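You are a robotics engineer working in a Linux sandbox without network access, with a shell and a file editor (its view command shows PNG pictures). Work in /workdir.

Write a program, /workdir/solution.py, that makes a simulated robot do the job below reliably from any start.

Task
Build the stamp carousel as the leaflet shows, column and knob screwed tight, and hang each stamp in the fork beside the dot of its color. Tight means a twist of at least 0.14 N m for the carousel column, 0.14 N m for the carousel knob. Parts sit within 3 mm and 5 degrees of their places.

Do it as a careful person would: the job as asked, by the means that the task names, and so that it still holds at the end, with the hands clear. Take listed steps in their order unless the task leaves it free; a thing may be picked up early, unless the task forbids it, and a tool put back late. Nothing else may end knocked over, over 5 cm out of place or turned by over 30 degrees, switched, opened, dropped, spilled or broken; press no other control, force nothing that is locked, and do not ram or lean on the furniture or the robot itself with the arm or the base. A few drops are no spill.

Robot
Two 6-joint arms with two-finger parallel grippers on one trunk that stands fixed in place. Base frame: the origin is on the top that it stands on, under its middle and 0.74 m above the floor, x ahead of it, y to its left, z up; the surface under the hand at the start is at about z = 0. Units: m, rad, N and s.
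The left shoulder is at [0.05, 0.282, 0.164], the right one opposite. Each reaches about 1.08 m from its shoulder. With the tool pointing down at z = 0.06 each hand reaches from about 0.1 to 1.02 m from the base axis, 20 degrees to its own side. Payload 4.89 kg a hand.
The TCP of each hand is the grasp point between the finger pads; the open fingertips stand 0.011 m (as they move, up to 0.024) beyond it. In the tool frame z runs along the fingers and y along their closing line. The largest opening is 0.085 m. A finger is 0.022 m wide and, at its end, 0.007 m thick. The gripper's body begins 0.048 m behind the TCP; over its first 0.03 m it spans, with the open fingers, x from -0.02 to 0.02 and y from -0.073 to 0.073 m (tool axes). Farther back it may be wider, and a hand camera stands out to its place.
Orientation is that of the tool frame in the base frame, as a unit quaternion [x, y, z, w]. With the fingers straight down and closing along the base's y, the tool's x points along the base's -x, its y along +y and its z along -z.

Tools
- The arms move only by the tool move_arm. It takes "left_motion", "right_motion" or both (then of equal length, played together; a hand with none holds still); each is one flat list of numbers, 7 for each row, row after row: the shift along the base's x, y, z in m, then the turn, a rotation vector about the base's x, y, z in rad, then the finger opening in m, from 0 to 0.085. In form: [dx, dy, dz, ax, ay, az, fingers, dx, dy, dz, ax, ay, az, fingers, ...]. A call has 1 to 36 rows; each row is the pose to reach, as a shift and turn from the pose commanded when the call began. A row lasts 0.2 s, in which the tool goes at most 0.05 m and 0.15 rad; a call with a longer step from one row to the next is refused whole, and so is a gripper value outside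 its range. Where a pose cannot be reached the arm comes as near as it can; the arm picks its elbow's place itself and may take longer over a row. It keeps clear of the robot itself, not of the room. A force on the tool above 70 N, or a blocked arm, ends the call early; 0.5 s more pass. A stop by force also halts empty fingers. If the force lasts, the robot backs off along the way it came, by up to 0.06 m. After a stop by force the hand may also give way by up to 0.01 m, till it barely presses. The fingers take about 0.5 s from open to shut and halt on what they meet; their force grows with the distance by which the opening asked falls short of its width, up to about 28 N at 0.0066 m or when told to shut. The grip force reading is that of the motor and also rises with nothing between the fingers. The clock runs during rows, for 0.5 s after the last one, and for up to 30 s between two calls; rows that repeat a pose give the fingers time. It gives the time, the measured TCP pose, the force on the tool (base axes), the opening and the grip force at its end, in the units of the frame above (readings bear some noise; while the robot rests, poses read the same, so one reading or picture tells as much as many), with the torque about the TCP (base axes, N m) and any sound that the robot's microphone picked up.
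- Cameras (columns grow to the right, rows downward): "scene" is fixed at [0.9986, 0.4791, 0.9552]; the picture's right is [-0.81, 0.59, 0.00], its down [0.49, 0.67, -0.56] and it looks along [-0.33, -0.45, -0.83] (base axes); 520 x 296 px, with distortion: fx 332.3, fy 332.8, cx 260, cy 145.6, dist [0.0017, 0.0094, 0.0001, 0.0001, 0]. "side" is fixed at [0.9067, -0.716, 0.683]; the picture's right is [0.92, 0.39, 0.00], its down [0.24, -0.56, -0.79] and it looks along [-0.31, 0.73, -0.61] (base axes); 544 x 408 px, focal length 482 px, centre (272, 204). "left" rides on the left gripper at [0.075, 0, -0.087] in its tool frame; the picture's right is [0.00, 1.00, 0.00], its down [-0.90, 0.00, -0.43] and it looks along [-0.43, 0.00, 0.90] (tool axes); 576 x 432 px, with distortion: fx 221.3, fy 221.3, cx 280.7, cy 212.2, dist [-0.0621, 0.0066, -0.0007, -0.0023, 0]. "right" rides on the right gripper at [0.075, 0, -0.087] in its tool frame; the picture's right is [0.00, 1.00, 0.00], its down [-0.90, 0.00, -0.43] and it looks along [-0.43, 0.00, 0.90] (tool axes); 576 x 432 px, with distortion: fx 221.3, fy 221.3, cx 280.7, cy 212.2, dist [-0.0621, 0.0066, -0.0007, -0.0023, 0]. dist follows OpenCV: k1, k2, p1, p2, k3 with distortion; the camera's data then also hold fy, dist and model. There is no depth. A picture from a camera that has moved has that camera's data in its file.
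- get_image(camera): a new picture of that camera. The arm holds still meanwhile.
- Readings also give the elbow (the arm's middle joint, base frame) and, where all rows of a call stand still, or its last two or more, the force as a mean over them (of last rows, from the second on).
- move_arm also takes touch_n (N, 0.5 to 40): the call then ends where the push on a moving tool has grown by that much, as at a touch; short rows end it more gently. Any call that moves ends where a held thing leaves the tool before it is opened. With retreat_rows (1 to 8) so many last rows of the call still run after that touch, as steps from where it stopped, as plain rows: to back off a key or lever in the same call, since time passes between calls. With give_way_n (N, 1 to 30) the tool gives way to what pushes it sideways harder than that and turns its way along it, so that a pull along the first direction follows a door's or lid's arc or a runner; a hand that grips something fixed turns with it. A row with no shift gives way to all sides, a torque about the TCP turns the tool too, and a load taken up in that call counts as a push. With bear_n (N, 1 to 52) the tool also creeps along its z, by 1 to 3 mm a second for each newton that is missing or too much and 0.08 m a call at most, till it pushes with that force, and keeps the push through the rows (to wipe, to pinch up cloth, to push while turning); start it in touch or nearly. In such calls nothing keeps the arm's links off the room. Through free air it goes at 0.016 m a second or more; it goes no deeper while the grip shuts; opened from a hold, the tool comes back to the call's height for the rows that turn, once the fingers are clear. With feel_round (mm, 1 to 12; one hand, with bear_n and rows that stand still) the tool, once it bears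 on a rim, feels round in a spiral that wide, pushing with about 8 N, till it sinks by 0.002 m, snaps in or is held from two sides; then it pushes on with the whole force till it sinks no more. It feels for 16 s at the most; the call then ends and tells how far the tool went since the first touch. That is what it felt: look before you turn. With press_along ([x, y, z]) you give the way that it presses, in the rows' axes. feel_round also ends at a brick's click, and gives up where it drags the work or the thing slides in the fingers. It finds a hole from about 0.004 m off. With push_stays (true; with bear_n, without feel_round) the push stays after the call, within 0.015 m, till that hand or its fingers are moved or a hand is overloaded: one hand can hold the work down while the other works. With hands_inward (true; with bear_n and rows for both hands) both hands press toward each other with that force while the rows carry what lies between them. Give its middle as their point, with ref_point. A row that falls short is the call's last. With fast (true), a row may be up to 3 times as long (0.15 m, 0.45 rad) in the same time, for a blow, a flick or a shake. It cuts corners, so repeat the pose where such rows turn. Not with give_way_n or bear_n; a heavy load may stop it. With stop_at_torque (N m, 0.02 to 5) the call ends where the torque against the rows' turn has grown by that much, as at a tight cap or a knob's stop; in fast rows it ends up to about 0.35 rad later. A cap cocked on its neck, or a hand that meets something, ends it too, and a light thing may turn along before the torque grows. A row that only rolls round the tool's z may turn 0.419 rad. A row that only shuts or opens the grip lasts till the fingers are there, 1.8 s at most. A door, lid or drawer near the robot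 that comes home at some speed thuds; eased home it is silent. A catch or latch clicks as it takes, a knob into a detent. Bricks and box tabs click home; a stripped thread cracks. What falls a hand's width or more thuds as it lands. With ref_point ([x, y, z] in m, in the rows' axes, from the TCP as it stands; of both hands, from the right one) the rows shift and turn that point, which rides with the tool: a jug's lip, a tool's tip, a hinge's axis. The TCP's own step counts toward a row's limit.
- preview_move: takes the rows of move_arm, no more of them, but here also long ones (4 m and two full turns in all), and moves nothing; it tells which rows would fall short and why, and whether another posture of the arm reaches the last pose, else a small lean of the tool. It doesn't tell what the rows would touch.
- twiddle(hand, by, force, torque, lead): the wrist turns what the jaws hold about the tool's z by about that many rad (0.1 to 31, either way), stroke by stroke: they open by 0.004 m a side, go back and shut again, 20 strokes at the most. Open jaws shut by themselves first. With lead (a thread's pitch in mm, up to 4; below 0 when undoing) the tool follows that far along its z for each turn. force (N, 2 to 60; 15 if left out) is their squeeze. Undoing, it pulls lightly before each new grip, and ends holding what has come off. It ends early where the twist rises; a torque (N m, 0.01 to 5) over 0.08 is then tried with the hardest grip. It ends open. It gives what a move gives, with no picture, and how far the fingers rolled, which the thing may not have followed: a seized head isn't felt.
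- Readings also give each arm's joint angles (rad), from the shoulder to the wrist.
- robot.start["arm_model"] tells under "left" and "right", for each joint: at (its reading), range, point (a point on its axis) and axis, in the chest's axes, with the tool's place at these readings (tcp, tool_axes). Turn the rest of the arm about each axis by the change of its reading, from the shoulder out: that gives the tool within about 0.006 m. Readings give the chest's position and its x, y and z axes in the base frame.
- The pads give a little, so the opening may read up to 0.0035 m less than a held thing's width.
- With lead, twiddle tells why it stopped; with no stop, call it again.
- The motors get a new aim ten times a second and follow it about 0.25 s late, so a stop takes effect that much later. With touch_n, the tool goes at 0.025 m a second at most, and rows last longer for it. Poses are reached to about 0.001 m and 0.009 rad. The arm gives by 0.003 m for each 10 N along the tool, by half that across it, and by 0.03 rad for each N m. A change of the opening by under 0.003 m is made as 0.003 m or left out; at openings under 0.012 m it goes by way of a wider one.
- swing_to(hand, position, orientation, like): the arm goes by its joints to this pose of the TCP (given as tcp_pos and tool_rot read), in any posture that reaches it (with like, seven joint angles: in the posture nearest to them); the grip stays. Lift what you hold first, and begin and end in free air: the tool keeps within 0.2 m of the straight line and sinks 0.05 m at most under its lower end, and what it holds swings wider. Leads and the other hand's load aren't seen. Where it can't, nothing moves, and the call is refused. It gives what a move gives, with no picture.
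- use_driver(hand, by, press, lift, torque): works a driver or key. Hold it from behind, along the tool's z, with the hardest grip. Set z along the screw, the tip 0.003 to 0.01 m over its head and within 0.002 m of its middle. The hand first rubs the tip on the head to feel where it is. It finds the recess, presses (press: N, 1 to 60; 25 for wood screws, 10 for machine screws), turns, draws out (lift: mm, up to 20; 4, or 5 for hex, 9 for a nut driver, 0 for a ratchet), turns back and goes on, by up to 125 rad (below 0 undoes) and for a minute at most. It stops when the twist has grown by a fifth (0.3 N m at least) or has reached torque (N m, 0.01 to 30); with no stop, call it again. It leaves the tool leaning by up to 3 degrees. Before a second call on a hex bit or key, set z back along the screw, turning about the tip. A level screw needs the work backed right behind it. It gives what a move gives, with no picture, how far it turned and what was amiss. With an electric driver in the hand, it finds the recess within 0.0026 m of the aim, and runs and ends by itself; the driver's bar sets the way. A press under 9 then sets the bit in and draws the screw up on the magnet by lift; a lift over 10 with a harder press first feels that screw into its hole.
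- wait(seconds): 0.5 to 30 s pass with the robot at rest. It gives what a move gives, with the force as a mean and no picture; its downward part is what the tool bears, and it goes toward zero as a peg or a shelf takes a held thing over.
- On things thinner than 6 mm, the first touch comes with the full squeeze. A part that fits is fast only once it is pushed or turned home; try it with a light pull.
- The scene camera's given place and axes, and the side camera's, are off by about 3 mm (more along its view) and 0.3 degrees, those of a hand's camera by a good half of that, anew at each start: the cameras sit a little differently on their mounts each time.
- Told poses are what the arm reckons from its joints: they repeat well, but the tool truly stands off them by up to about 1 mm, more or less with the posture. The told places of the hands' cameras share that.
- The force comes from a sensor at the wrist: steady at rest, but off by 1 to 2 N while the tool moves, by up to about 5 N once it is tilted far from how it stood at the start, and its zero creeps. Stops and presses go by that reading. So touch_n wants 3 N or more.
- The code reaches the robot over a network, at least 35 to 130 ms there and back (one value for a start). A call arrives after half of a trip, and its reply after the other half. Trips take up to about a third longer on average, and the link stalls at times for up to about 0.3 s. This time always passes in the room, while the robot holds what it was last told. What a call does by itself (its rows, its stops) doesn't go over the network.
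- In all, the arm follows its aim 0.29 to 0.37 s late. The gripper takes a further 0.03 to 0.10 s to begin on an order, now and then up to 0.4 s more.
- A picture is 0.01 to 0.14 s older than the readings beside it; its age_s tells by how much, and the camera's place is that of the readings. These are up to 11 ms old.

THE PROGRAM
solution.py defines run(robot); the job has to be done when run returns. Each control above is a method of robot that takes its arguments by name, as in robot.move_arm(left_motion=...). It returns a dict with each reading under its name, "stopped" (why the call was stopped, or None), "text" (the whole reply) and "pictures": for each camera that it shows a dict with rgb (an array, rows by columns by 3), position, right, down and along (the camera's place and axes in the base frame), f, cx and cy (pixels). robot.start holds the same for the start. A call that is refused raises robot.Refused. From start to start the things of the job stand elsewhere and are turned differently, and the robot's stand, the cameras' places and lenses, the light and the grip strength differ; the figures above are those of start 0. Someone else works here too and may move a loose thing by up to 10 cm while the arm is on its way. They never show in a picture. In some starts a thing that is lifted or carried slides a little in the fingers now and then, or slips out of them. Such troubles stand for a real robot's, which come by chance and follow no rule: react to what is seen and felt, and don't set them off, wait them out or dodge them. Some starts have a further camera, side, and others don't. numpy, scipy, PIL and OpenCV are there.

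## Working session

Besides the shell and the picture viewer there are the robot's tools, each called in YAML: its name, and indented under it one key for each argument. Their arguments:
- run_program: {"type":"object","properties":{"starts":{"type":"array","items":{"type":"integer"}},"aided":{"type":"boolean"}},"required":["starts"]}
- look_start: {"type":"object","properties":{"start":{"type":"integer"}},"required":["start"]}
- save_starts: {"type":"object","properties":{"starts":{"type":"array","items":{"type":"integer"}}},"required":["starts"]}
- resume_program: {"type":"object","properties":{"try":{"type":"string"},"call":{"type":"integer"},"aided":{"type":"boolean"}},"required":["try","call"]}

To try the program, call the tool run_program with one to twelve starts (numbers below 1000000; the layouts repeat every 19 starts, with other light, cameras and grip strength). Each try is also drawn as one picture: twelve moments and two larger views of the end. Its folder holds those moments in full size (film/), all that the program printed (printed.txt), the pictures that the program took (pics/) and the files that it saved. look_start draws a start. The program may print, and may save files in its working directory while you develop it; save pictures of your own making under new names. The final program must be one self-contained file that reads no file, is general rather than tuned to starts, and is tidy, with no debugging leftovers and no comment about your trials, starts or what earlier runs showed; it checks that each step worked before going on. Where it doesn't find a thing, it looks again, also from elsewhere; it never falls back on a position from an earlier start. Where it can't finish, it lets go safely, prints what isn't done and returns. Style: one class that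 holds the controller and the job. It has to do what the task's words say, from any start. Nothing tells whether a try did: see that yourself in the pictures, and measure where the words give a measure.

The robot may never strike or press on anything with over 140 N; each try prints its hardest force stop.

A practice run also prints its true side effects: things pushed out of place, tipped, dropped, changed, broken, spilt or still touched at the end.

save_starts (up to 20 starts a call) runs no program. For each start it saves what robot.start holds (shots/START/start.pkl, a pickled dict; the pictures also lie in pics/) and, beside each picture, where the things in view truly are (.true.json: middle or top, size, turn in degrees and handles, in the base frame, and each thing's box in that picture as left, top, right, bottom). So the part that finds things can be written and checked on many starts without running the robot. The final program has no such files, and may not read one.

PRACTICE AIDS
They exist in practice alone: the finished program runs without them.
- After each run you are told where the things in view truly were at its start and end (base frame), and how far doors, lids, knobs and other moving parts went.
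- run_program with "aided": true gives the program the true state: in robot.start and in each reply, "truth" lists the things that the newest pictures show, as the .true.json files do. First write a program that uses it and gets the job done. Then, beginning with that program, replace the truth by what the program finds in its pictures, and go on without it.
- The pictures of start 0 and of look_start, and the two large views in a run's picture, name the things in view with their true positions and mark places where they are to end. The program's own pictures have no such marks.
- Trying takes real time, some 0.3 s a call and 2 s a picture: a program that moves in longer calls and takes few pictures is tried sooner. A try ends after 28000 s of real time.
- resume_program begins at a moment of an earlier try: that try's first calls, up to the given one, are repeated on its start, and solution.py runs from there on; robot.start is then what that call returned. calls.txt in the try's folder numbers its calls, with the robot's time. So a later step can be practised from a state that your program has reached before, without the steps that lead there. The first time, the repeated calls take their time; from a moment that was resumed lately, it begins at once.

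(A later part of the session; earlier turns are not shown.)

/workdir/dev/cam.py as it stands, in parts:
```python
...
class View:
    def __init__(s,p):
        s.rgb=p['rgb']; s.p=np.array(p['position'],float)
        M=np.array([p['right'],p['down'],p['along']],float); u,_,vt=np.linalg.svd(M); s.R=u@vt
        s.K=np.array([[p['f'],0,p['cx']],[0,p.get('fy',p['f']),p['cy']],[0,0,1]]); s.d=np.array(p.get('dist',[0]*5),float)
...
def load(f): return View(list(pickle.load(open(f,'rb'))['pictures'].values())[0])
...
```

View /tmp/m.png

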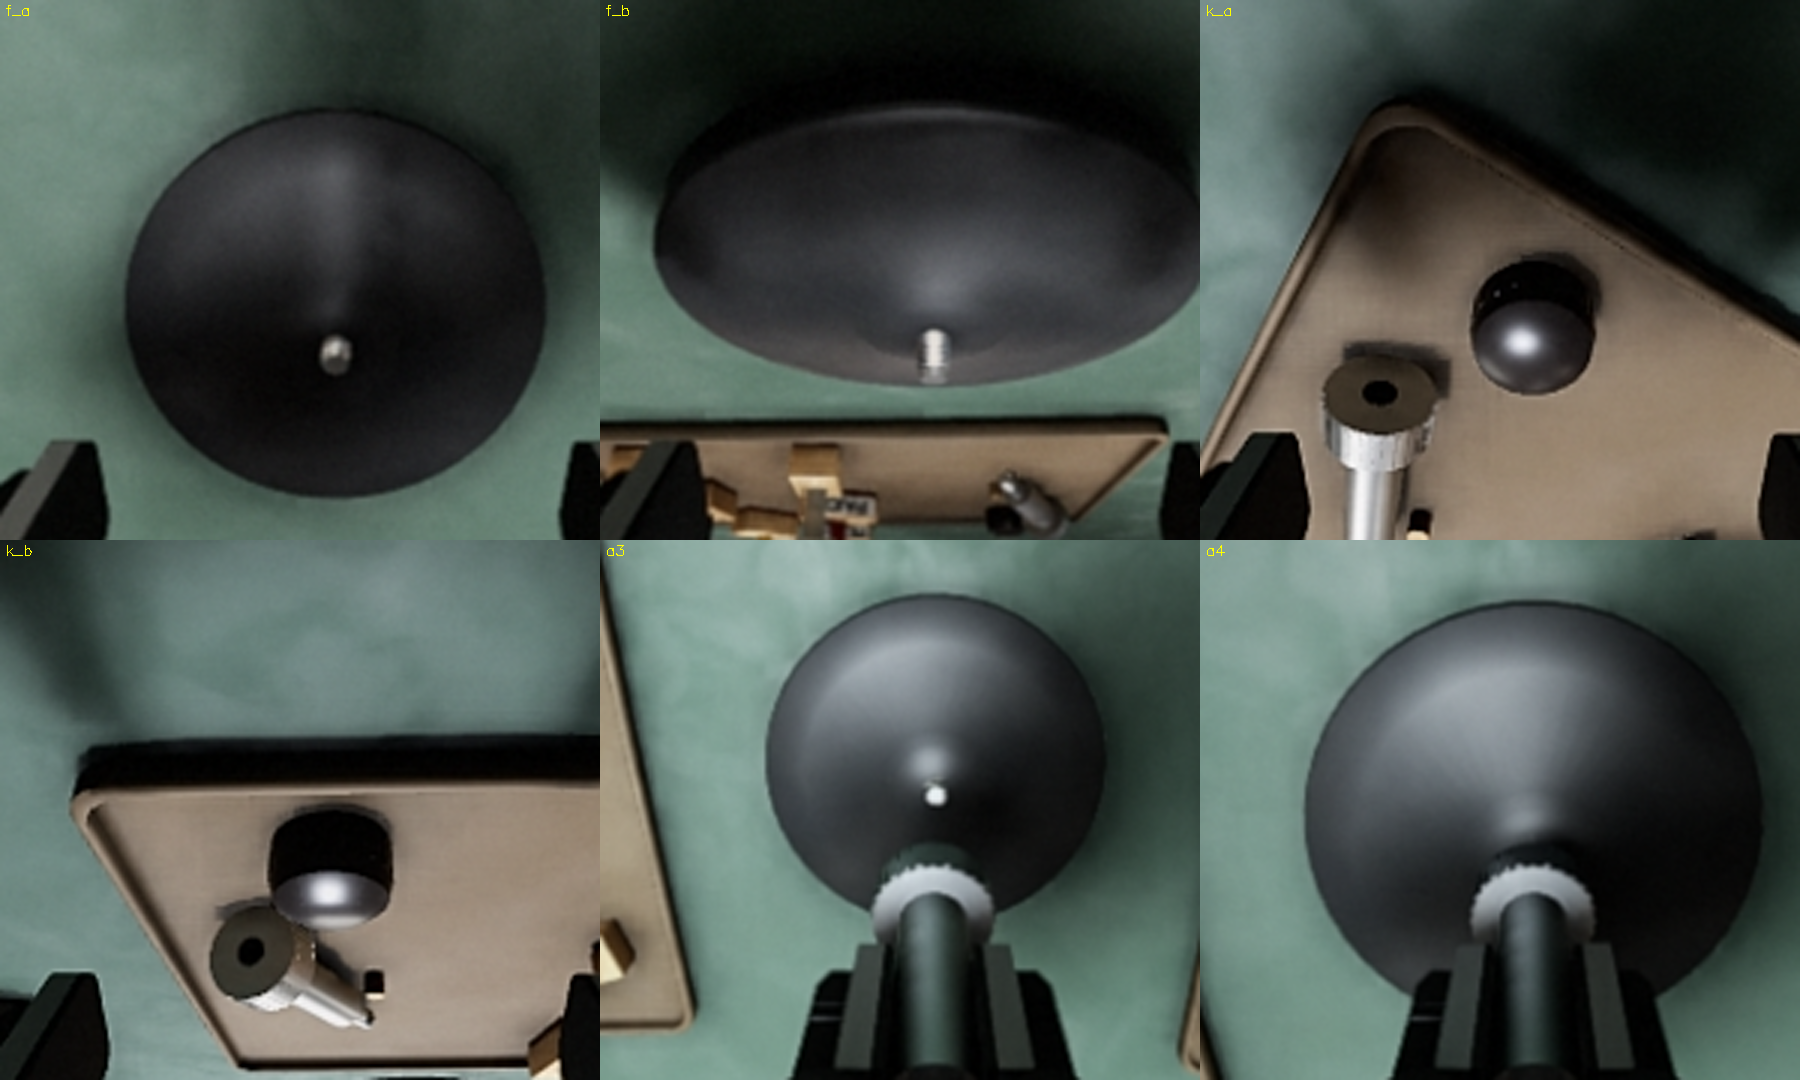

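```bash
mkdir -p /workdir/src && cd /workdir && cat > src/00_head.py <<'E'
"""Builds the stamp carousel and hangs each stamp in the fork beside the dot of its colour.

Poses are 4 x 4 matrices in the base frame. A stance is a pose of the tool written as
(x, y, z, yaw, tilt): at yaw 0 the hand's camera looks ahead, and a positive tilt leans
the hand forward, so that its camera comes on top.
"""
import itertools
from types import SimpleNamespace

import cv2
import numpy as np
from scipy.optimize import linear_sum_assignment
from scipy.spatial.transform import Rotation

MM = 0.001
DEG = np.pi / 180
UP = np.array([0.0, 0.0, 1.0])
HANDS = ("left", "right")

# The leaflet: the dots round the wheel (counter-clockwise from above) and the order of hanging.
FORKS = ("yellow", "green", "white", "orange", "purple", "black", "red", "blue")
HANGING_ORDER = ("red", "yellow", "white", "purple", "blue", "green", "orange", "black")

# The round portions of the parts, as (radius, height) in mm from the bottom up.
PROFILES = {
    "foot": [(66, 0), (66, 6), (48, 13), (16, 20), (3.3, 20), (3.3, 31)],
    "column": [(14, 0), (14, 13), (8, 13), (8, 71), (3.9, 71), (3.9, 87.5), (3.5, 87.5), (3.5, 96.5)],
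    "wheel": [(14, 4), (14, 16)],
    "knob": [(15, 0), (15, 14), (12, 18), (6, 20)],
    "stamp": [(4.5, 18), (4.5, 42), (11.5, 47), (12, 53), (11.5, 60), (8.5, 66), (4, 68)],
}
TRAY_FLOOR = 0.004
E
cat > src/10_shapes.py <<'E'

    # ------------------------------------------------------------------ geometry

    @staticmethod
    def pose(position=(0, 0, 0), turn=(0, 0, 0)):
        """The pose with this position and rotation vector."""
        pose = np.eye(4)
        pose[:3, :3] = Rotation.from_rotvec(turn).as_matrix()
        pose[:3, 3] = position
        return pose

    @staticmethod
    def apply(pose, points):
        return np.asarray(points) @ pose[:3, :3].T + pose[:3, 3]

    @staticmethod
    def unit(vectors):
        return vectors / (np.linalg.norm(vectors, axis=-1, keepdims=True) + 1e-12)

    @staticmethod
    def wrap(angle, period=2 * np.pi):
        return (angle + period / 2) % period - period / 2

    @staticmethod
    def heading(angle):
        """The level unit vector (or vectors) at this angle from the base's x."""
        return np.stack([np.cos(angle), np.sin(angle), np.zeros_like(angle)], -1)

    @staticmethod
    def bearing(vector):
        return np.arctan2(vector[..., 1], vector[..., 0])

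    # ------------------------------------------------------------------ shapes of the things
    # An edge is a row (point, tangent, normal of one face, normal of the other, crease or not).
    # A solid is (centre, half sizes, round or not, rotation vector). Both are written in mm.

    def ring_edges(self, centre, radius, normals=((0, 1), (0, 1)), crease=True):
        """A level circle between two faces, whose normals are given as (outward, upward)."""
        count = int(np.clip(radius * 3, 16, 120))
        out = self.heading(np.arange(count) * 2 * np.pi / count)
        faces = [outward * out + upward * UP for outward, upward in normals]
        return np.c_[centre + radius * out, np.cross(UP, out), *faces, np.full(count, crease)]

    def line_edges(self, start, end, normals, crease=True, spacing=2.5):
        start, end = np.array(start, float), np.array(end, float)
        count = max(1, round(np.linalg.norm(end - start) / spacing))
        points = start + np.outer((np.arange(count) + 0.5) / count, end - start)
        return np.c_[points, np.tile(np.r_[self.unit(end - start), *normals, crease], (count, 1))]

    def prism_edges(self, corners, extent, spacing=2.5):
        """The edges of a convex polygon that is drawn out along a vector."""
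        corners, extent = np.array(corners, float), np.array(extent, float)
        axis, following = self.unit(extent), np.roll(corners, -1, 0)
        sides = self.unit(np.cross(following - corners, axis))
        edges = []
        for a, b, side, before in zip(corners, following, sides, np.roll(sides, 1, 0)):
            edges += [self.line_edges(a, b, (side, -axis), spacing=spacing),
                      self.line_edges(a + extent, b + extent, (side, axis), spacing=spacing),
                      self.line_edges(a, a + extent, (side, before), spacing=spacing)]
        return edges

    def lathe(self, profile):
        """The edges and solids of a body of revolution."""
        outline = np.array([(0, profile[0][1]), *profile, (0, profile[-1][1])], float)
        normals = self.unit(np.diff(outline, axis=0)[:, ::-1] * (1, -1))
        edges, solids = [], []
        for (radius, z), below, above in zip(profile, normals, normals[1:]):
            if below[0] * above[1] > below[1] * above[0]:
                edges.append(self.ring_edges(z * UP, radius, (below, above), below @ above < 0.45))
        half_step = np.pi / 32
        for (r0, z0), (r1, z1), (outward, upward) in zip(profile, profile[1:], normals[1:]):
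            if z1 == z0:
                continue
            solids.append(((0, 0, (z0 + z1) / 2), ((r0 + r1) / 2, (r0 + r1) / 2, (z1 - z0) / 2), True, (0, 0, 0)))
            for angle in np.arange(32) * 2 * half_step:
                out = self.heading(angle)
                faces = [outward * self.heading(angle + s * half_step) + upward * UP for s in (-1, 1)]
                edges.append(self.line_edges(r0 * out + z0 * UP, r1 * out + z1 * UP, faces, crease=False))
        return edges, solids

    def make_shape(self, kind):
        edges, solids = self.lathe(PROFILES[kind]) if kind in PROFILES else ([], [])
        level, top = (0, 0, 0), (UP, UP)
        if kind == "stamp":
            edges += self.prism_edges([(-22, -12, 0), (22, -12, 0), (22, 12, 0), (-22, 12, 0)], 18 * UP)
            solids.append(((0, 0, 9), (22, 12, 9), False, level))
        elif kind == "wheel":
            solids.append(((0, 0, 2), (52, 52, 2), True, level))
            edges.append(self.ring_edges(16 * UP, 4.4))
            rim = self.ring_edges(4 * UP, 52)
            edges.append(rim[abs(self.wrap(self.bearing(rim), 45 * DEG)) > 16 * DEG])
            for angle in np.arange(8) * 45 * DEG:
                fork = self.pose(4 * UP, angle * UP)
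                edges.append(self.ring_edges(self.apply(fork, (39, 0, 0)), 9))
                edges.append(self.line_edges(*self.apply(fork, [(60.5, -5, 0), (60.5, 5, 0)]), top))
                for side in (-1, 1):
                    for y, start in ((6, 62), (12.5, 53)):
                        edges.append(self.line_edges(*self.apply(fork, [(start, side * y, 0), (78, side * y, 0)]), top))
                    solids.append((self.apply(fork, (68, side * 9.25, -1)), (18, 3.25, 3), False, angle * UP))
        elif kind == "tray":
            for s in (-1, 1):
                edges += [self.line_edges((s * 120, -135, 9), (s * 120, 135, 9), top, spacing=10),
                          self.line_edges((-110, s * 145, 9), (110, s * 145, 9), top, spacing=10)]
                solids += [((s * 117, 0, 5), (3, 145, 5), False, level), ((0, s * 142, 5), (120, 3, 5), False, level),
                           ((0, s * 75, 6.5), (3.5, 3.5, 6.5), True, level)]
        elif kind == "leaflet":
            edges += self.prism_edges([(-210, -96, 0), (-210, 96, 0), (-210, 96, 265)], (420, 0, 0), spacing=15)
            solids += [((0, 0, 132), (210, 2, 164), False, (-36 * DEG, 0, 0)), ((0, 94, 132), (210, 2, 132), False, level)]
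        edges = np.vstack(edges)
        points = edges[:, :3] * MM
        centres, halves, rounded, turns = (np.array(column, float) for column in zip(*solids))
        middle = (points.min(0) + points.max(0)) / 2
        return SimpleNamespace(
            points=points, tangents=edges[:, 3:6], normals=edges[:, 6:12].reshape(-1, 2, 3), creases=edges[:, 12] > 0,
            centres=centres * MM, halves=halves * MM, rounded=rounded > 0, turns=Rotation.from_rotvec(turns).as_matrix(),
            middle=middle, radius=np.linalg.norm(points - middle, axis=1).max())

    def in_solids(self, kind, pose, points):
        """These points in the frame of each solid of a thing."""
        shape = self.shapes[kind]
        local = (points - pose[:3, 3]) @ pose[:3, :3]
        return np.einsum("nki,kij->nkj", local[:, None] - shape.centres, shape.turns)

    def distances(self, kind, pose, points):
        """How far each point lies outside a thing."""
        shape = self.shapes[kind]
        corner = np.where(shape.rounded, shape.halves[:, 0], 0)
        excess = abs(self.in_solids(kind, pose, points)) - shape.halves
        flat = excess[..., :2] + corner[:, None]
        across = np.linalg.norm(np.maximum(flat, 0), axis=-1) + np.minimum(flat.max(-1), 0) - corner
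        both = np.stack([across, excess[..., 2]], -1)
        return (np.linalg.norm(np.maximum(both, 0), axis=-1) + np.minimum(both.max(-1), 0)).min(1)

    def hides(self, kind, pose, points, eye, margin):
        """Which points a thing, grown by a margin, hides from an eye."""
        shape = self.shapes[kind]
        start = self.in_solids(kind, pose, points)
        ray = self.in_solids(kind, pose, eye[None]) - start + 1e-9
        halves = np.maximum(shape.halves + margin, 1e-4)
        radius = np.where(shape.rounded, halves[:, 0], 1.0)
        ends = np.stack([(-halves - start) / ray, (halves - start) / ray])
        a, b = (ray[..., :2] ** 2).sum(-1), (ray * start)[..., :2].sum(-1)
        root = np.sqrt(np.maximum(b * b - a * ((start[..., :2] ** 2).sum(-1) - radius ** 2), 0))
        enter = np.maximum(ends.min(0).max(-1), (-b - root) / a)
        leave = np.minimum(ends.max(0).min(-1), (-b + root) / a)
        return ((enter > 0) & (enter < leave) & (enter < 1)).any(1)
E
cat > src/20_vision.py <<'E'

    # ------------------------------------------------------------------ pictures

    def make_view(self, picture, hand=None, opening=0.0, tool=None):
        """A picture made ready for measuring: its camera, its edges and what the fingers hide."""
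        left, _, right = np.linalg.svd(np.array([picture["right"], picture["down"], picture["along"]], float).T)
        told = self.pose(picture["position"])
        told[:3, :3] = left @ right
        image = cv2.GaussianBlur(np.log(picture["rgb"].astype(np.float32) + 30), (0, 0), 0.7)
        view = SimpleNamespace(
            hand=hand, told=told, camera=told @ self.mount_error.get(hand, np.eye(4)), image=image,
            focal=np.array([picture["f"], picture.get("fy", picture["f"])]), centre=np.array([picture["cx"], picture["cy"]]),
            dist=np.zeros(5) if picture.get("dist") is None else picture["dist"],
            edges=self.edge_field(image), free=np.zeros(image.shape[:2], np.uint8), load=None)
        view.free[3:-3, 3:-3] = 1
        if hand:
            for piece in self.hand_outlines(opening):
                pixels, _ = self.project(view, self.apply(tool, piece))
                cv2.fillConvexPoly(view.free, cv2.convexHull(np.round(pixels).astype(np.int32)), 0)
            view.free = cv2.erode(view.free, np.ones((5, 5), np.uint8))
        return view

    def hand_outlines(self, opening):
        """Convex pieces, in the tool frame, that cover what a hand's camera sees of the hand."""
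        inner, tip = opening / 2, self.fingertip(opening)
        pad = [(inner, tip), (inner + 0.008, tip), (inner + 0.011, tip - 0.037), (inner, tip - 0.037)]
        links = [(inner, tip - 0.037), (inner + 0.014, tip - 0.032), (inner + 0.036, tip - 0.052), (0.07, -0.075), (0.005, -0.075)]
        palm = [(0, -0.06), (0.04, -0.06), (0.04, -0.08), (0, -0.08)]
        return [[(x, side * y, z) for y, z in outline for x in (-width, width)]
                for outline, width in ((pad, 0.0115), (links, 0.016), (palm, 0.025)) for side in (-1, 1)]

    @staticmethod
    def edge_field(image):
        """The squared colour gradient at each pixel, as a vector at twice its angle."""
        along_x, along_y = (cv2.Scharr(image, cv2.CV_32F, *order, scale=1 / 32) for order in ((1, 0), (0, 1)))
        return np.dstack([(along_x ** 2 - along_y ** 2).sum(-1), 2 * (along_x * along_y).sum(-1)])

    @staticmethod
    def sample(image, pixels, method=cv2.INTER_LINEAR):
        pixels = np.asarray(pixels, np.float32)
        values = cv2.remap(image, pixels.reshape(len(pixels), -1, 2), None, method)
        return values.reshape(pixels.shape[:-1] + image.shape[2:])

    @staticmethod
    def project(view, points):
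        """The pixels and depths of points."""
        local = (points - view.camera[:3, 3]) @ view.camera[:3, :3]
        depth = np.maximum(local[..., 2], 1e-3)
        x, y = np.clip(local[..., 0] / depth, -3, 3), np.clip(local[..., 1] / depth, -3, 3)
        k1, k2, p1, p2, k3 = view.dist
        square = x * x + y * y
        limited = np.minimum(square, 4)
        gain = 1 + limited * (k1 + limited * (k2 + limited * k3))
        bent = np.stack([x * gain + 2 * p1 * x * y + p2 * (square + 2 * x * x),
                         y * gain + 2 * p2 * x * y + p1 * (square + 2 * y * y)], -1)
        return bent * view.focal + view.centre, depth

    def in_sight(self, view, points, name):
        """Which points of the named thing neither the hand nor another thing hides in a view."""
        eye = view.camera[:3, 3]
        seen = self.sample(view.free, self.project(view, points)[0], cv2.INTER_NEAREST) > 0
        for other, thing in self.things.items():
            if other == name or thing.kind == "tray" or not seen.any():
                continue
            pose = view.load if other == self.held and view.load is not None else thing.pose
            shape = self.shapes[thing.kind]
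            offset = np.cross(self.unit(points - eye), self.apply(pose, shape.middle) - eye)
            near = seen & (np.linalg.norm(offset, axis=1) < shape.radius + 0.003)
            if near.any():
                seen[near] = ~self.hides(thing.kind, pose, points[near], eye, 0.001)
        return seen

    def outline(self, kind, pose, eye):
        """The points and tangents of those edges of a thing that show from an eye."""
        shape = self.shapes[kind]
        towards = self.unit((eye - pose[:3, 3]) @ pose[:3, :3] - shape.points)
        facing = np.einsum("nfi,ni->nf", shape.normals, towards)
        front = facing > 0
        shows = (front[:, 0] != front[:, 1]) | (shape.creases & (facing.min(1) > 0.1))
        shows &= abs((shape.tangents * towards).sum(1)) < 0.96
        points, tangents = self.apply(pose, shape.points[shows]), shape.tangents[shows] @ pose[:3, :3].T
        clear = ~self.hides(kind, pose, points, eye, -0.0007) if len(points) else []
        return points[clear], tangents[clear]

    # ------------------------------------------------------------------ fitting shapes to edges

    def match_edges(self, view, name, kind, pose, reach):
        """Pairs a thing's outline with the picture's edges up to `reach` pixels away.

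        Gives, for each point of the outline, how its pixel moves across the edge as the point
        moves, how many pixels off the edge lies, how clear the edge is, and the pixels to a metre.
        """
        eye = view.camera[:3, 3]
        points, tangents = self.outline(kind, pose, eye)
        seen = self.in_sight(view, points, name) if len(points) else np.zeros(0, bool)
        if seen.sum() < 6:
            return None
        points, tangents = points[seen], tangents[seen]
        across = self.unit(np.cross(tangents, points - eye))
        pixels, depth = self.project(view, points)
        normals = self.unit(self.project(view, points + 1e-4 * tangents)[0] - pixels)[:, ::-1] * (1, -1)
        gain = ((self.project(view, points + 1e-4 * across)[0] - pixels) * normals).sum(1) / 1e-4
        steps = np.arange(-np.ceil(reach) - 1, np.ceil(reach) + 1.1, 0.5)
        field = self.sample(view.edges, pixels[:, None] + steps[:, None] * normals[:, None], cv2.INTER_CUBIC)
        doubled = np.c_[normals[:, 0] ** 2 - normals[:, 1] ** 2, 2 * normals[:, 0] * normals[:, 1]]
        strength = np.sqrt(np.maximum(np.einsum("nsi,ni->ns", field, doubled), 0))
        before, here, after = strength[:, :-2], strength[:, 1:-1], strength[:, 2:]
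        clarity = here / (here + 0.08) * ((here >= before) & (here > after))
        offsets = steps[1:-1] + np.clip(0.25 * (after - before) / (2 * here - before - after + 1e-9), -0.5, 0.5)
        best = np.arange(len(points)), (clarity * np.exp(-(offsets / reach) ** 2)).argmax(1)
        return SimpleNamespace(points=points, slopes=across * gain[:, None], offsets=offsets[best],
                               clarity=clarity[best], scale=view.focal[0] / depth, share=seen.mean())

    @staticmethod
    def robust_step(rows, offsets, weights, prior, pull, tolerance):
        """A least-squares step that gives little heed to stray edges, under a prior."""
        step = np.zeros(rows.shape[1])
        for _ in range(4):
            heed = weights / (1 + ((offsets - rows @ step) / tolerance) ** 2)
            step = np.linalg.solve(rows.T * heed @ rows + prior, rows.T @ (heed * offsets) + prior @ pull)
        return step

    def fit(self, name, kind, guess, views, spread, reach=0.006):
        """The pose near a guess that fits the views best, and how well it does (0 to 1).

        `spread` tells how far the guess may be off: along x, y, z and about x, y, z.
        """
        pose, moved = guess, np.zeros(6)
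        prior = np.diag(1 / np.asarray(spread, float) ** 2)
        middle = self.shapes[kind].middle
        for shrink in (1, 0.7, 0.5, 0.35, 0.25, 0.15, 0.15):
            pivot = self.apply(pose, middle)
            matches = []
            for view in views:
                pixels = np.clip(shrink * reach * view.focal[0] / np.linalg.norm(pivot - view.camera[:3, 3]), 1.5, 14)
                match = self.match_edges(view, name, kind, pose, pixels)
                if match:
                    match.tolerance = np.full(len(match.points), pixels / 2.5)
                    matches.append(match)
            if not matches:
                return guess, 0.0
            points, slopes, offsets, clarity, tolerance, scale = (
                np.concatenate([getattr(match, key) for match in matches])
                for key in ("points", "slopes", "offsets", "clarity", "tolerance", "scale"))
            rows = np.c_[slopes, np.cross(points - pivot, slopes)]
            step = self.robust_step(rows, offsets, clarity ** 2, prior, -moved, tolerance)
            moved += step
            pose = self.pose(pivot + step[:3], step[3:]) @ self.pose(-pivot) @ pose
        agreement = clarity * np.exp(-((offsets - rows @ step) / (0.8 + 0.0006 * scale)) ** 2)
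        return pose, float(np.average(agreement, weights=scale))

    def edge_map(self, views, grid, height, cell):
        """The edges of all views as they would lie in a level plane, on a grid of its points."""
        points = np.dstack([grid, np.full(grid.shape[:2], height)]).astype(np.float32)
        total, weights = 0, 0.05
        for view in views:
            pixels, depth = self.project(view, points)
            above = view.camera[2, 3] - height
            image = cv2.GaussianBlur(view.image, (0, 0), max(0.3, 0.4 * cell * view.focal[0] / max(above, 0.05)))
            field = self.edge_field(self.sample(image, pixels))
            free = cv2.erode(self.sample(view.free, pixels, cv2.INTER_NEAREST), np.ones((3, 3), np.uint8))
            weight = free * (max(above, 0) / np.linalg.norm(points - view.camera[:3, 3], axis=-1)) ** 4
            total = total + field * (weight / (np.linalg.norm(field, axis=-1) + 0.006))[..., None]
            weights = weights + weight
        return (total / weights[..., None]).astype(np.float32)

    def candidates(self, kind, rests, views, centre, reach, count):
        """Likely poses of a thing that rests in one of the given ways within reach of a centre."""
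        radius = self.shapes[kind].radius
        cell = float(np.clip(radius / 25, min(0.0025, reach / 50), 0.008))
        size, border = 2 * int(reach / cell) + 1, int(2 * radius / cell) + 1
        axis = (np.arange(size + 2 * border) - border - size // 2) * cell
        grid = np.dstack(np.meshgrid(axis + centre[0], axis + centre[1]))
        maps, scores = {}, np.zeros((len(rests), size, size), np.float32)
        for score, rest in zip(scores, rests):
            points, tangents = self.outline(kind, rest, 3 * UP)
            chosen = np.random.default_rng(0).permutation(len(points))[:90]
            for point, angle in zip(points[chosen], self.bearing(tangents[chosen])):
                level = round(point[2] / 0.004)
                if level not in maps:
                    maps[level] = self.edge_map(views, grid, level * 0.004, cell)
                column, row = np.round(point[:2] / cell).astype(int) + border
                score -= maps[level][row:row + size, column:column + size] @ np.float32([np.cos(2 * angle), np.sin(2 * angle)])
        best = scores.max(0)
        rows, columns = np.nonzero(best >= cv2.dilate(best, np.ones((7, 7), np.uint8)))
        order = np.argsort(-best[rows, columns])[:count]
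        return [self.pose((*grid[row + border, column + border], 0)) @ rests[scores[:, row, column].argmax()]
                for row, column in zip(rows[order], columns[order])]
E
cat > src/05_class.py <<'E'


class CarouselJob:
    """Finds the parts with the hands' cameras, builds the carousel and hangs the stamps."""

    def __init__(self, robot):
        self.robot = robot
        self.shapes = {kind: self.make_shape(kind) for kind in (*PROFILES, "tray", "leaflet")}
        self.things = {}
        self.mount_error = {}
        self.held = None

    @staticmethod
    def fingertip(opening):
        """How far the fingertips stand beyond the TCP."""
        return np.sqrt(0.0575 ** 2 - (opening / 2 - 0.0055) ** 2) - 0.033
E
cat > dev/lib.py <<'E'
import glob,pickle,numpy as np,cv2,time,os
from types import SimpleNamespace
src=''.join(open(f).read() for f in sorted(glob.glob('/workdir/src/[0-8]*.py')))
open('/tmp/built.py','w').write(src)
import sys; sys.path.insert(0,'/tmp')
from built import *
NAMES=dict(paid='red',copy='blue',draft='yellow',posted='green',entered='white',overdue='orange',filed='purple',void='black')
MOUNT=np.eye(4); MOUNT[:3,3]=[.075,0,-.087]; a=np.array([-.4234,0,.906]); MOUNT[:3,:3]=np.c_[[0,1,0],np.cross(a,[0,1,0]),a]
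def job():
    j=CarouselJob.__new__(CarouselJob); j.shapes={k:j.make_shape(k) for k in (*PROFILES,'tray','leaflet')}; j.things={}; j.mount_error={}; j.held=None; j.label_evidence={}
    return j
def tname(n):
    w=n.split()
    return w[1] if w[0]=='carousel' else (n if w[1]=='tray' else NAMES[w[0]])
def loadview(j,f,opening=.085):
    r=pickle.load(open(f,'rb')); c,p=list(r['pictures'].items())[0]
    if c in HANDS:
        v=j.make_view(p); tool=r['tool'] if 'tool' in r else v.told@np.linalg.inv(MOUNT)
        v=j.make_view(p,c,r.get('opening',opening),tool); v.tool=tool
    else: v=j.make_view(p)
    v.rgb=p['rgb']; v.truth={tname(t['name']):t for t in r.get('truth',[])}; v.file=f
    return v
def draw(j,v,items,scale=2,crop=None,gain=1.3):
    im=(255*(v.rgb[:,:,::-1]/255.)**(1/gain)).astype(np.uint8)
    im=cv2.resize(im,None,fx=scale,fy=scale,interpolation=cv2.INTER_CUBIC)
    cs,_=cv2.findContours(cv2.resize(v.free,None,fx=scale,fy=scale,interpolation=cv2.INTER_NEAREST),cv2.RETR_LIST,cv2.CHAIN_APPROX_SIMPLE); cv2.drawContours(im,cs,-1,(255,128,0),1)
    for name,kind,pose in items:
        P,T=j.outline(kind,pose,v.camera[:3,3])
        if not len(P): continue
        s=j.in_sight(v,P,name); uv=(j.project(v,P[s])[0]+.5)*scale-.5
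        for u in uv: cv2.circle(im,(int(u[0]*16),int(u[1]*16)),12,(255,0,255) if kind!='stamp' else (255,255,0),-1,cv2.LINE_AA,4)
    if crop is not None:
        x0,y0,x1,y1=[int(c*scale) for c in crop]; im=cv2.copyMakeBorder(im,2000,2000,2000,2000,0)[y0+2000:y1+2000,x0+2000:x1+2000]
    return im.copy()
def around(j,v,kind,pose,half):
    c=j.project(v,j.apply(pose,j.shapes[kind].middle)[None])[0][0].round(); return (c[0]-half,c[1]-half,c[0]+half,c[1]+half)
def sheet(ims,cols,out='/tmp/m.png'):
    H=max(i.shape[0] for i in ims);W=max(i.shape[1] for i in ims)
    ims=[cv2.copyMakeBorder(i,0,H-i.shape[0],0,W-i.shape[1],0) for i in ims]
    while len(ims)%cols: ims.append(ims[0]*0)
    cv2.imwrite(out,np.vstack([np.hstack(ims[i:i+cols]) for i in range(0,len(ims),cols)]))
E
cat > dev/t1.py <<'E'
from lib import *
j=job()
print({k:len(s.points) for k,s in j.shapes.items()})
def rests(kind):
    yaws=lambda n,span:[j.pose(turn=a*UP) for a in np.arange(n)*span/n]
    if kind=='foot': return [np.eye(4)]
    if kind=='knob': return [j.pose(.003*UP)]
    if kind=='wheel': return [j.pose(.004*UP)@y for y in yaws(15,np.pi/4)]
    if kind=='stamp': return [j.pose(.003*UP)@y for y in yaws(12,np.pi)]
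    if kind=='tray': return yaws(60,np.pi)
    if kind=='leaflet': return yaws(90,2*np.pi)
    if kind=='column': return [j.pose(.004*UP)]+[y@j.pose((-.048,0,.0185),(0,95*DEG,0)) for y in yaws(60,2*np.pi)]
for s in sys.argv[1:]:
    V=[loadview(j,f'/workdir/runs/009_start{s}/{h}{i}.pkl') for h in HANDS for i in (0,1,2,3)]
    T={}; [T.update(v.truth) for v in V]
    j.things={}
    print('== start',s)
    for kind,cnt in (('leaflet',4),('tray',5),('foot',3),('wheel',3),('stamp',14),('column',5),('knob',8)):
        t0=time.time(); C=j.candidates(kind,rests(kind),V,(.4,0),.55,cnt); t1=time.time()
        out=[]
        for c in C:
            p,sc=j.fit('x',kind,c,V,[.01,.01,.002,.01,.01,.2] if kind!='column' else [.01,.01,.003,.05,.05,.2],reach=.006 if kind not in('leaflet','tray') else .015)
            m=j.apply(p,j.shapes[kind].middle)
            n=min(T,key=lambda n:np.linalg.norm(m[:2]-T[n]['centre'][:2])); d=np.linalg.norm(m[:2]-T[n]['centre'][:2])
            out.append(f'{n if d<.02 else "-"}:{sc:.2f}'+(f'({d*1000:.1f})' if d<.02 else ''))
        print(kind,f'{t1-t0:.1f}s {time.time()-t1:.1f}s',' '.join(out))
E
cd dev && python t1.py 20 13
```

```text
{'foot': 1288, 'column': 1388, 'wheel': 796, 'knob': 496, 'stamp': 1037, 'tray': 98, 'leaflet': 190}
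== start 20
leaflet 2.1s 0.1s leaflet:0.49(2.3) -:0.39 -:0.32 -:0.35
tray 0.2s 0.2s wheel tray:0.56(1.9) stamp tray:0.52(3.9) -:0.29 -:0.30 -:0.36
foot 0.5s 0.1s foot:0.53(1.7) -:0.24 -:0.24
wheel 0.5s 0.5s wheel:0.43(1.1) -:0.12 -:0.11
stamp 0.6s 0.5s white:0.42(3.7) yellow:0.44(3.3) black:0.44(2.8) red:0.43(3.2) blue:0.47(1.6) -:0.26 orange:0.45(3.3) purple:0.44(4.2) green:0.49(2.3) -:0.20 -:0.22 -:0.20 -:0.27 -:0.24
column 3.3s 0.2s -:0.24 -:0.32 knob:0.24(5.7) column:0.29(5.8) -:0.24
knob 0.2s 0.2s knob:0.52(3.4) red:0.32(14.1) green:0.37(9.5) -:0.30 purple:0.30(13.4) -:0.32 -:0.27 orange:0.33(14.4)
== start 13
leaflet 2.0s 0.1s -:0.24 -:0.31 -:0.28 -:0.24
tray 0.2s 0.1s stamp tray:0.59(4.5) wheel tray:0.57(3.1) -:0.32 -:0.41 foot:0.32(16.8)
foot 0.5s 0.1s foot:0.59(1.8) -:0.26 -:0.23
wheel 0.5s 0.4s wheel:0.43(1.5) -:0.14 -:0.15
stamp 0.6s 0.5s purple:0.45(4.4) black:0.42(3.2) yellow:0.36(3.4) red:0.37(3.1) knob:0.30(12.1) orange:0.37(3.3) blue:0.41(2.7) -:0.27 white:0.41(0.9) -:0.25 -:0.21 -:0.27 -:0.22 -:0.29
column 3.3s 0.1s -:0.21 knob:0.37(5.7) -:0.27 column:0.34(6.1) -:0.23
knob 0.2s 0.1s knob:0.57(2.0) purple:0.33(15.4) -:0.40 red:0.25(15.4) purple:0.23(15.9) -:0.33 black:0.32(14.1) yellow:0.34(17.9)
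```

```bash
cd /workdir/dev && cat > t2.py <<'E'
from lib import *
j=job()
L=lambda n:loadview(j,f'/workdir/runs/005_start0/{n}.pkl')
V={n:L(n) for n in 'c_a c_b k_a k_b f_a f_b s_a s_b s_c s_d s_e s_f w_top w_top2 w_obl w_obl2'.split()}
ims=[]
def go(kind,pose,names,spread,half,show=None,reach=.006):
    p,sc=j.fit('x',kind,pose,[V[n] for n in names],spread,reach)
    p,sc=j.fit('x',kind,p,[V[n] for n in names],spread,reach/2)
    print(kind,p[:3,3].round(4),p[:3,2].round(3),np.degrees(j.bearing(p[:3,0])).round(1),round(sc,2))
    for n in show or names: ims.append(draw(j,V[n],[('x',kind,p)],225/half,around(j,V[n],kind,p,half)))
    return p
go('column',j.pose((.456,.303,0),(0,0,-60*DEG))@j.pose((-.048,0,.0185),(0,95*DEG,0)),['c_a','c_b','k_a','k_b'],[.01,.01,.003,.05,.05,.2],75,reach=.01)
go('knob',j.pose((.46,.382,.004)),['c_a','c_b','k_a','k_b'],[.01,.01,.003,.001,.001,.2],37.5)
go('foot',j.pose((.512,.052,0)),['f_a','f_b','c_a'],[.01,.01,.003,.001,.001,.2],112.5)
go('wheel',j.pose((.496,-.25,.004),109*DEG*UP),['w_top','w_top2','w_obl','w_obl2'],[.01,.01,.003,.001,.001,.2],112.5,['w_obl'])
sheet(ims,4)
E
python t2.py
```

```text
column [0.4379 0.3471 0.0186] [ 0.385 -0.918 -0.096] 118.8 0.57
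knob [0.4605 0.381  0.0045] [ 0. -0.  1.] 1.3 0.74
foot [0.5103 0.0504 0.0021] [ 0. -0.  1.] 0.1 0.49
wheel [ 0.495  -0.2511  0.0049] [0.001 0.    1.   ] 109.5 0.66
```

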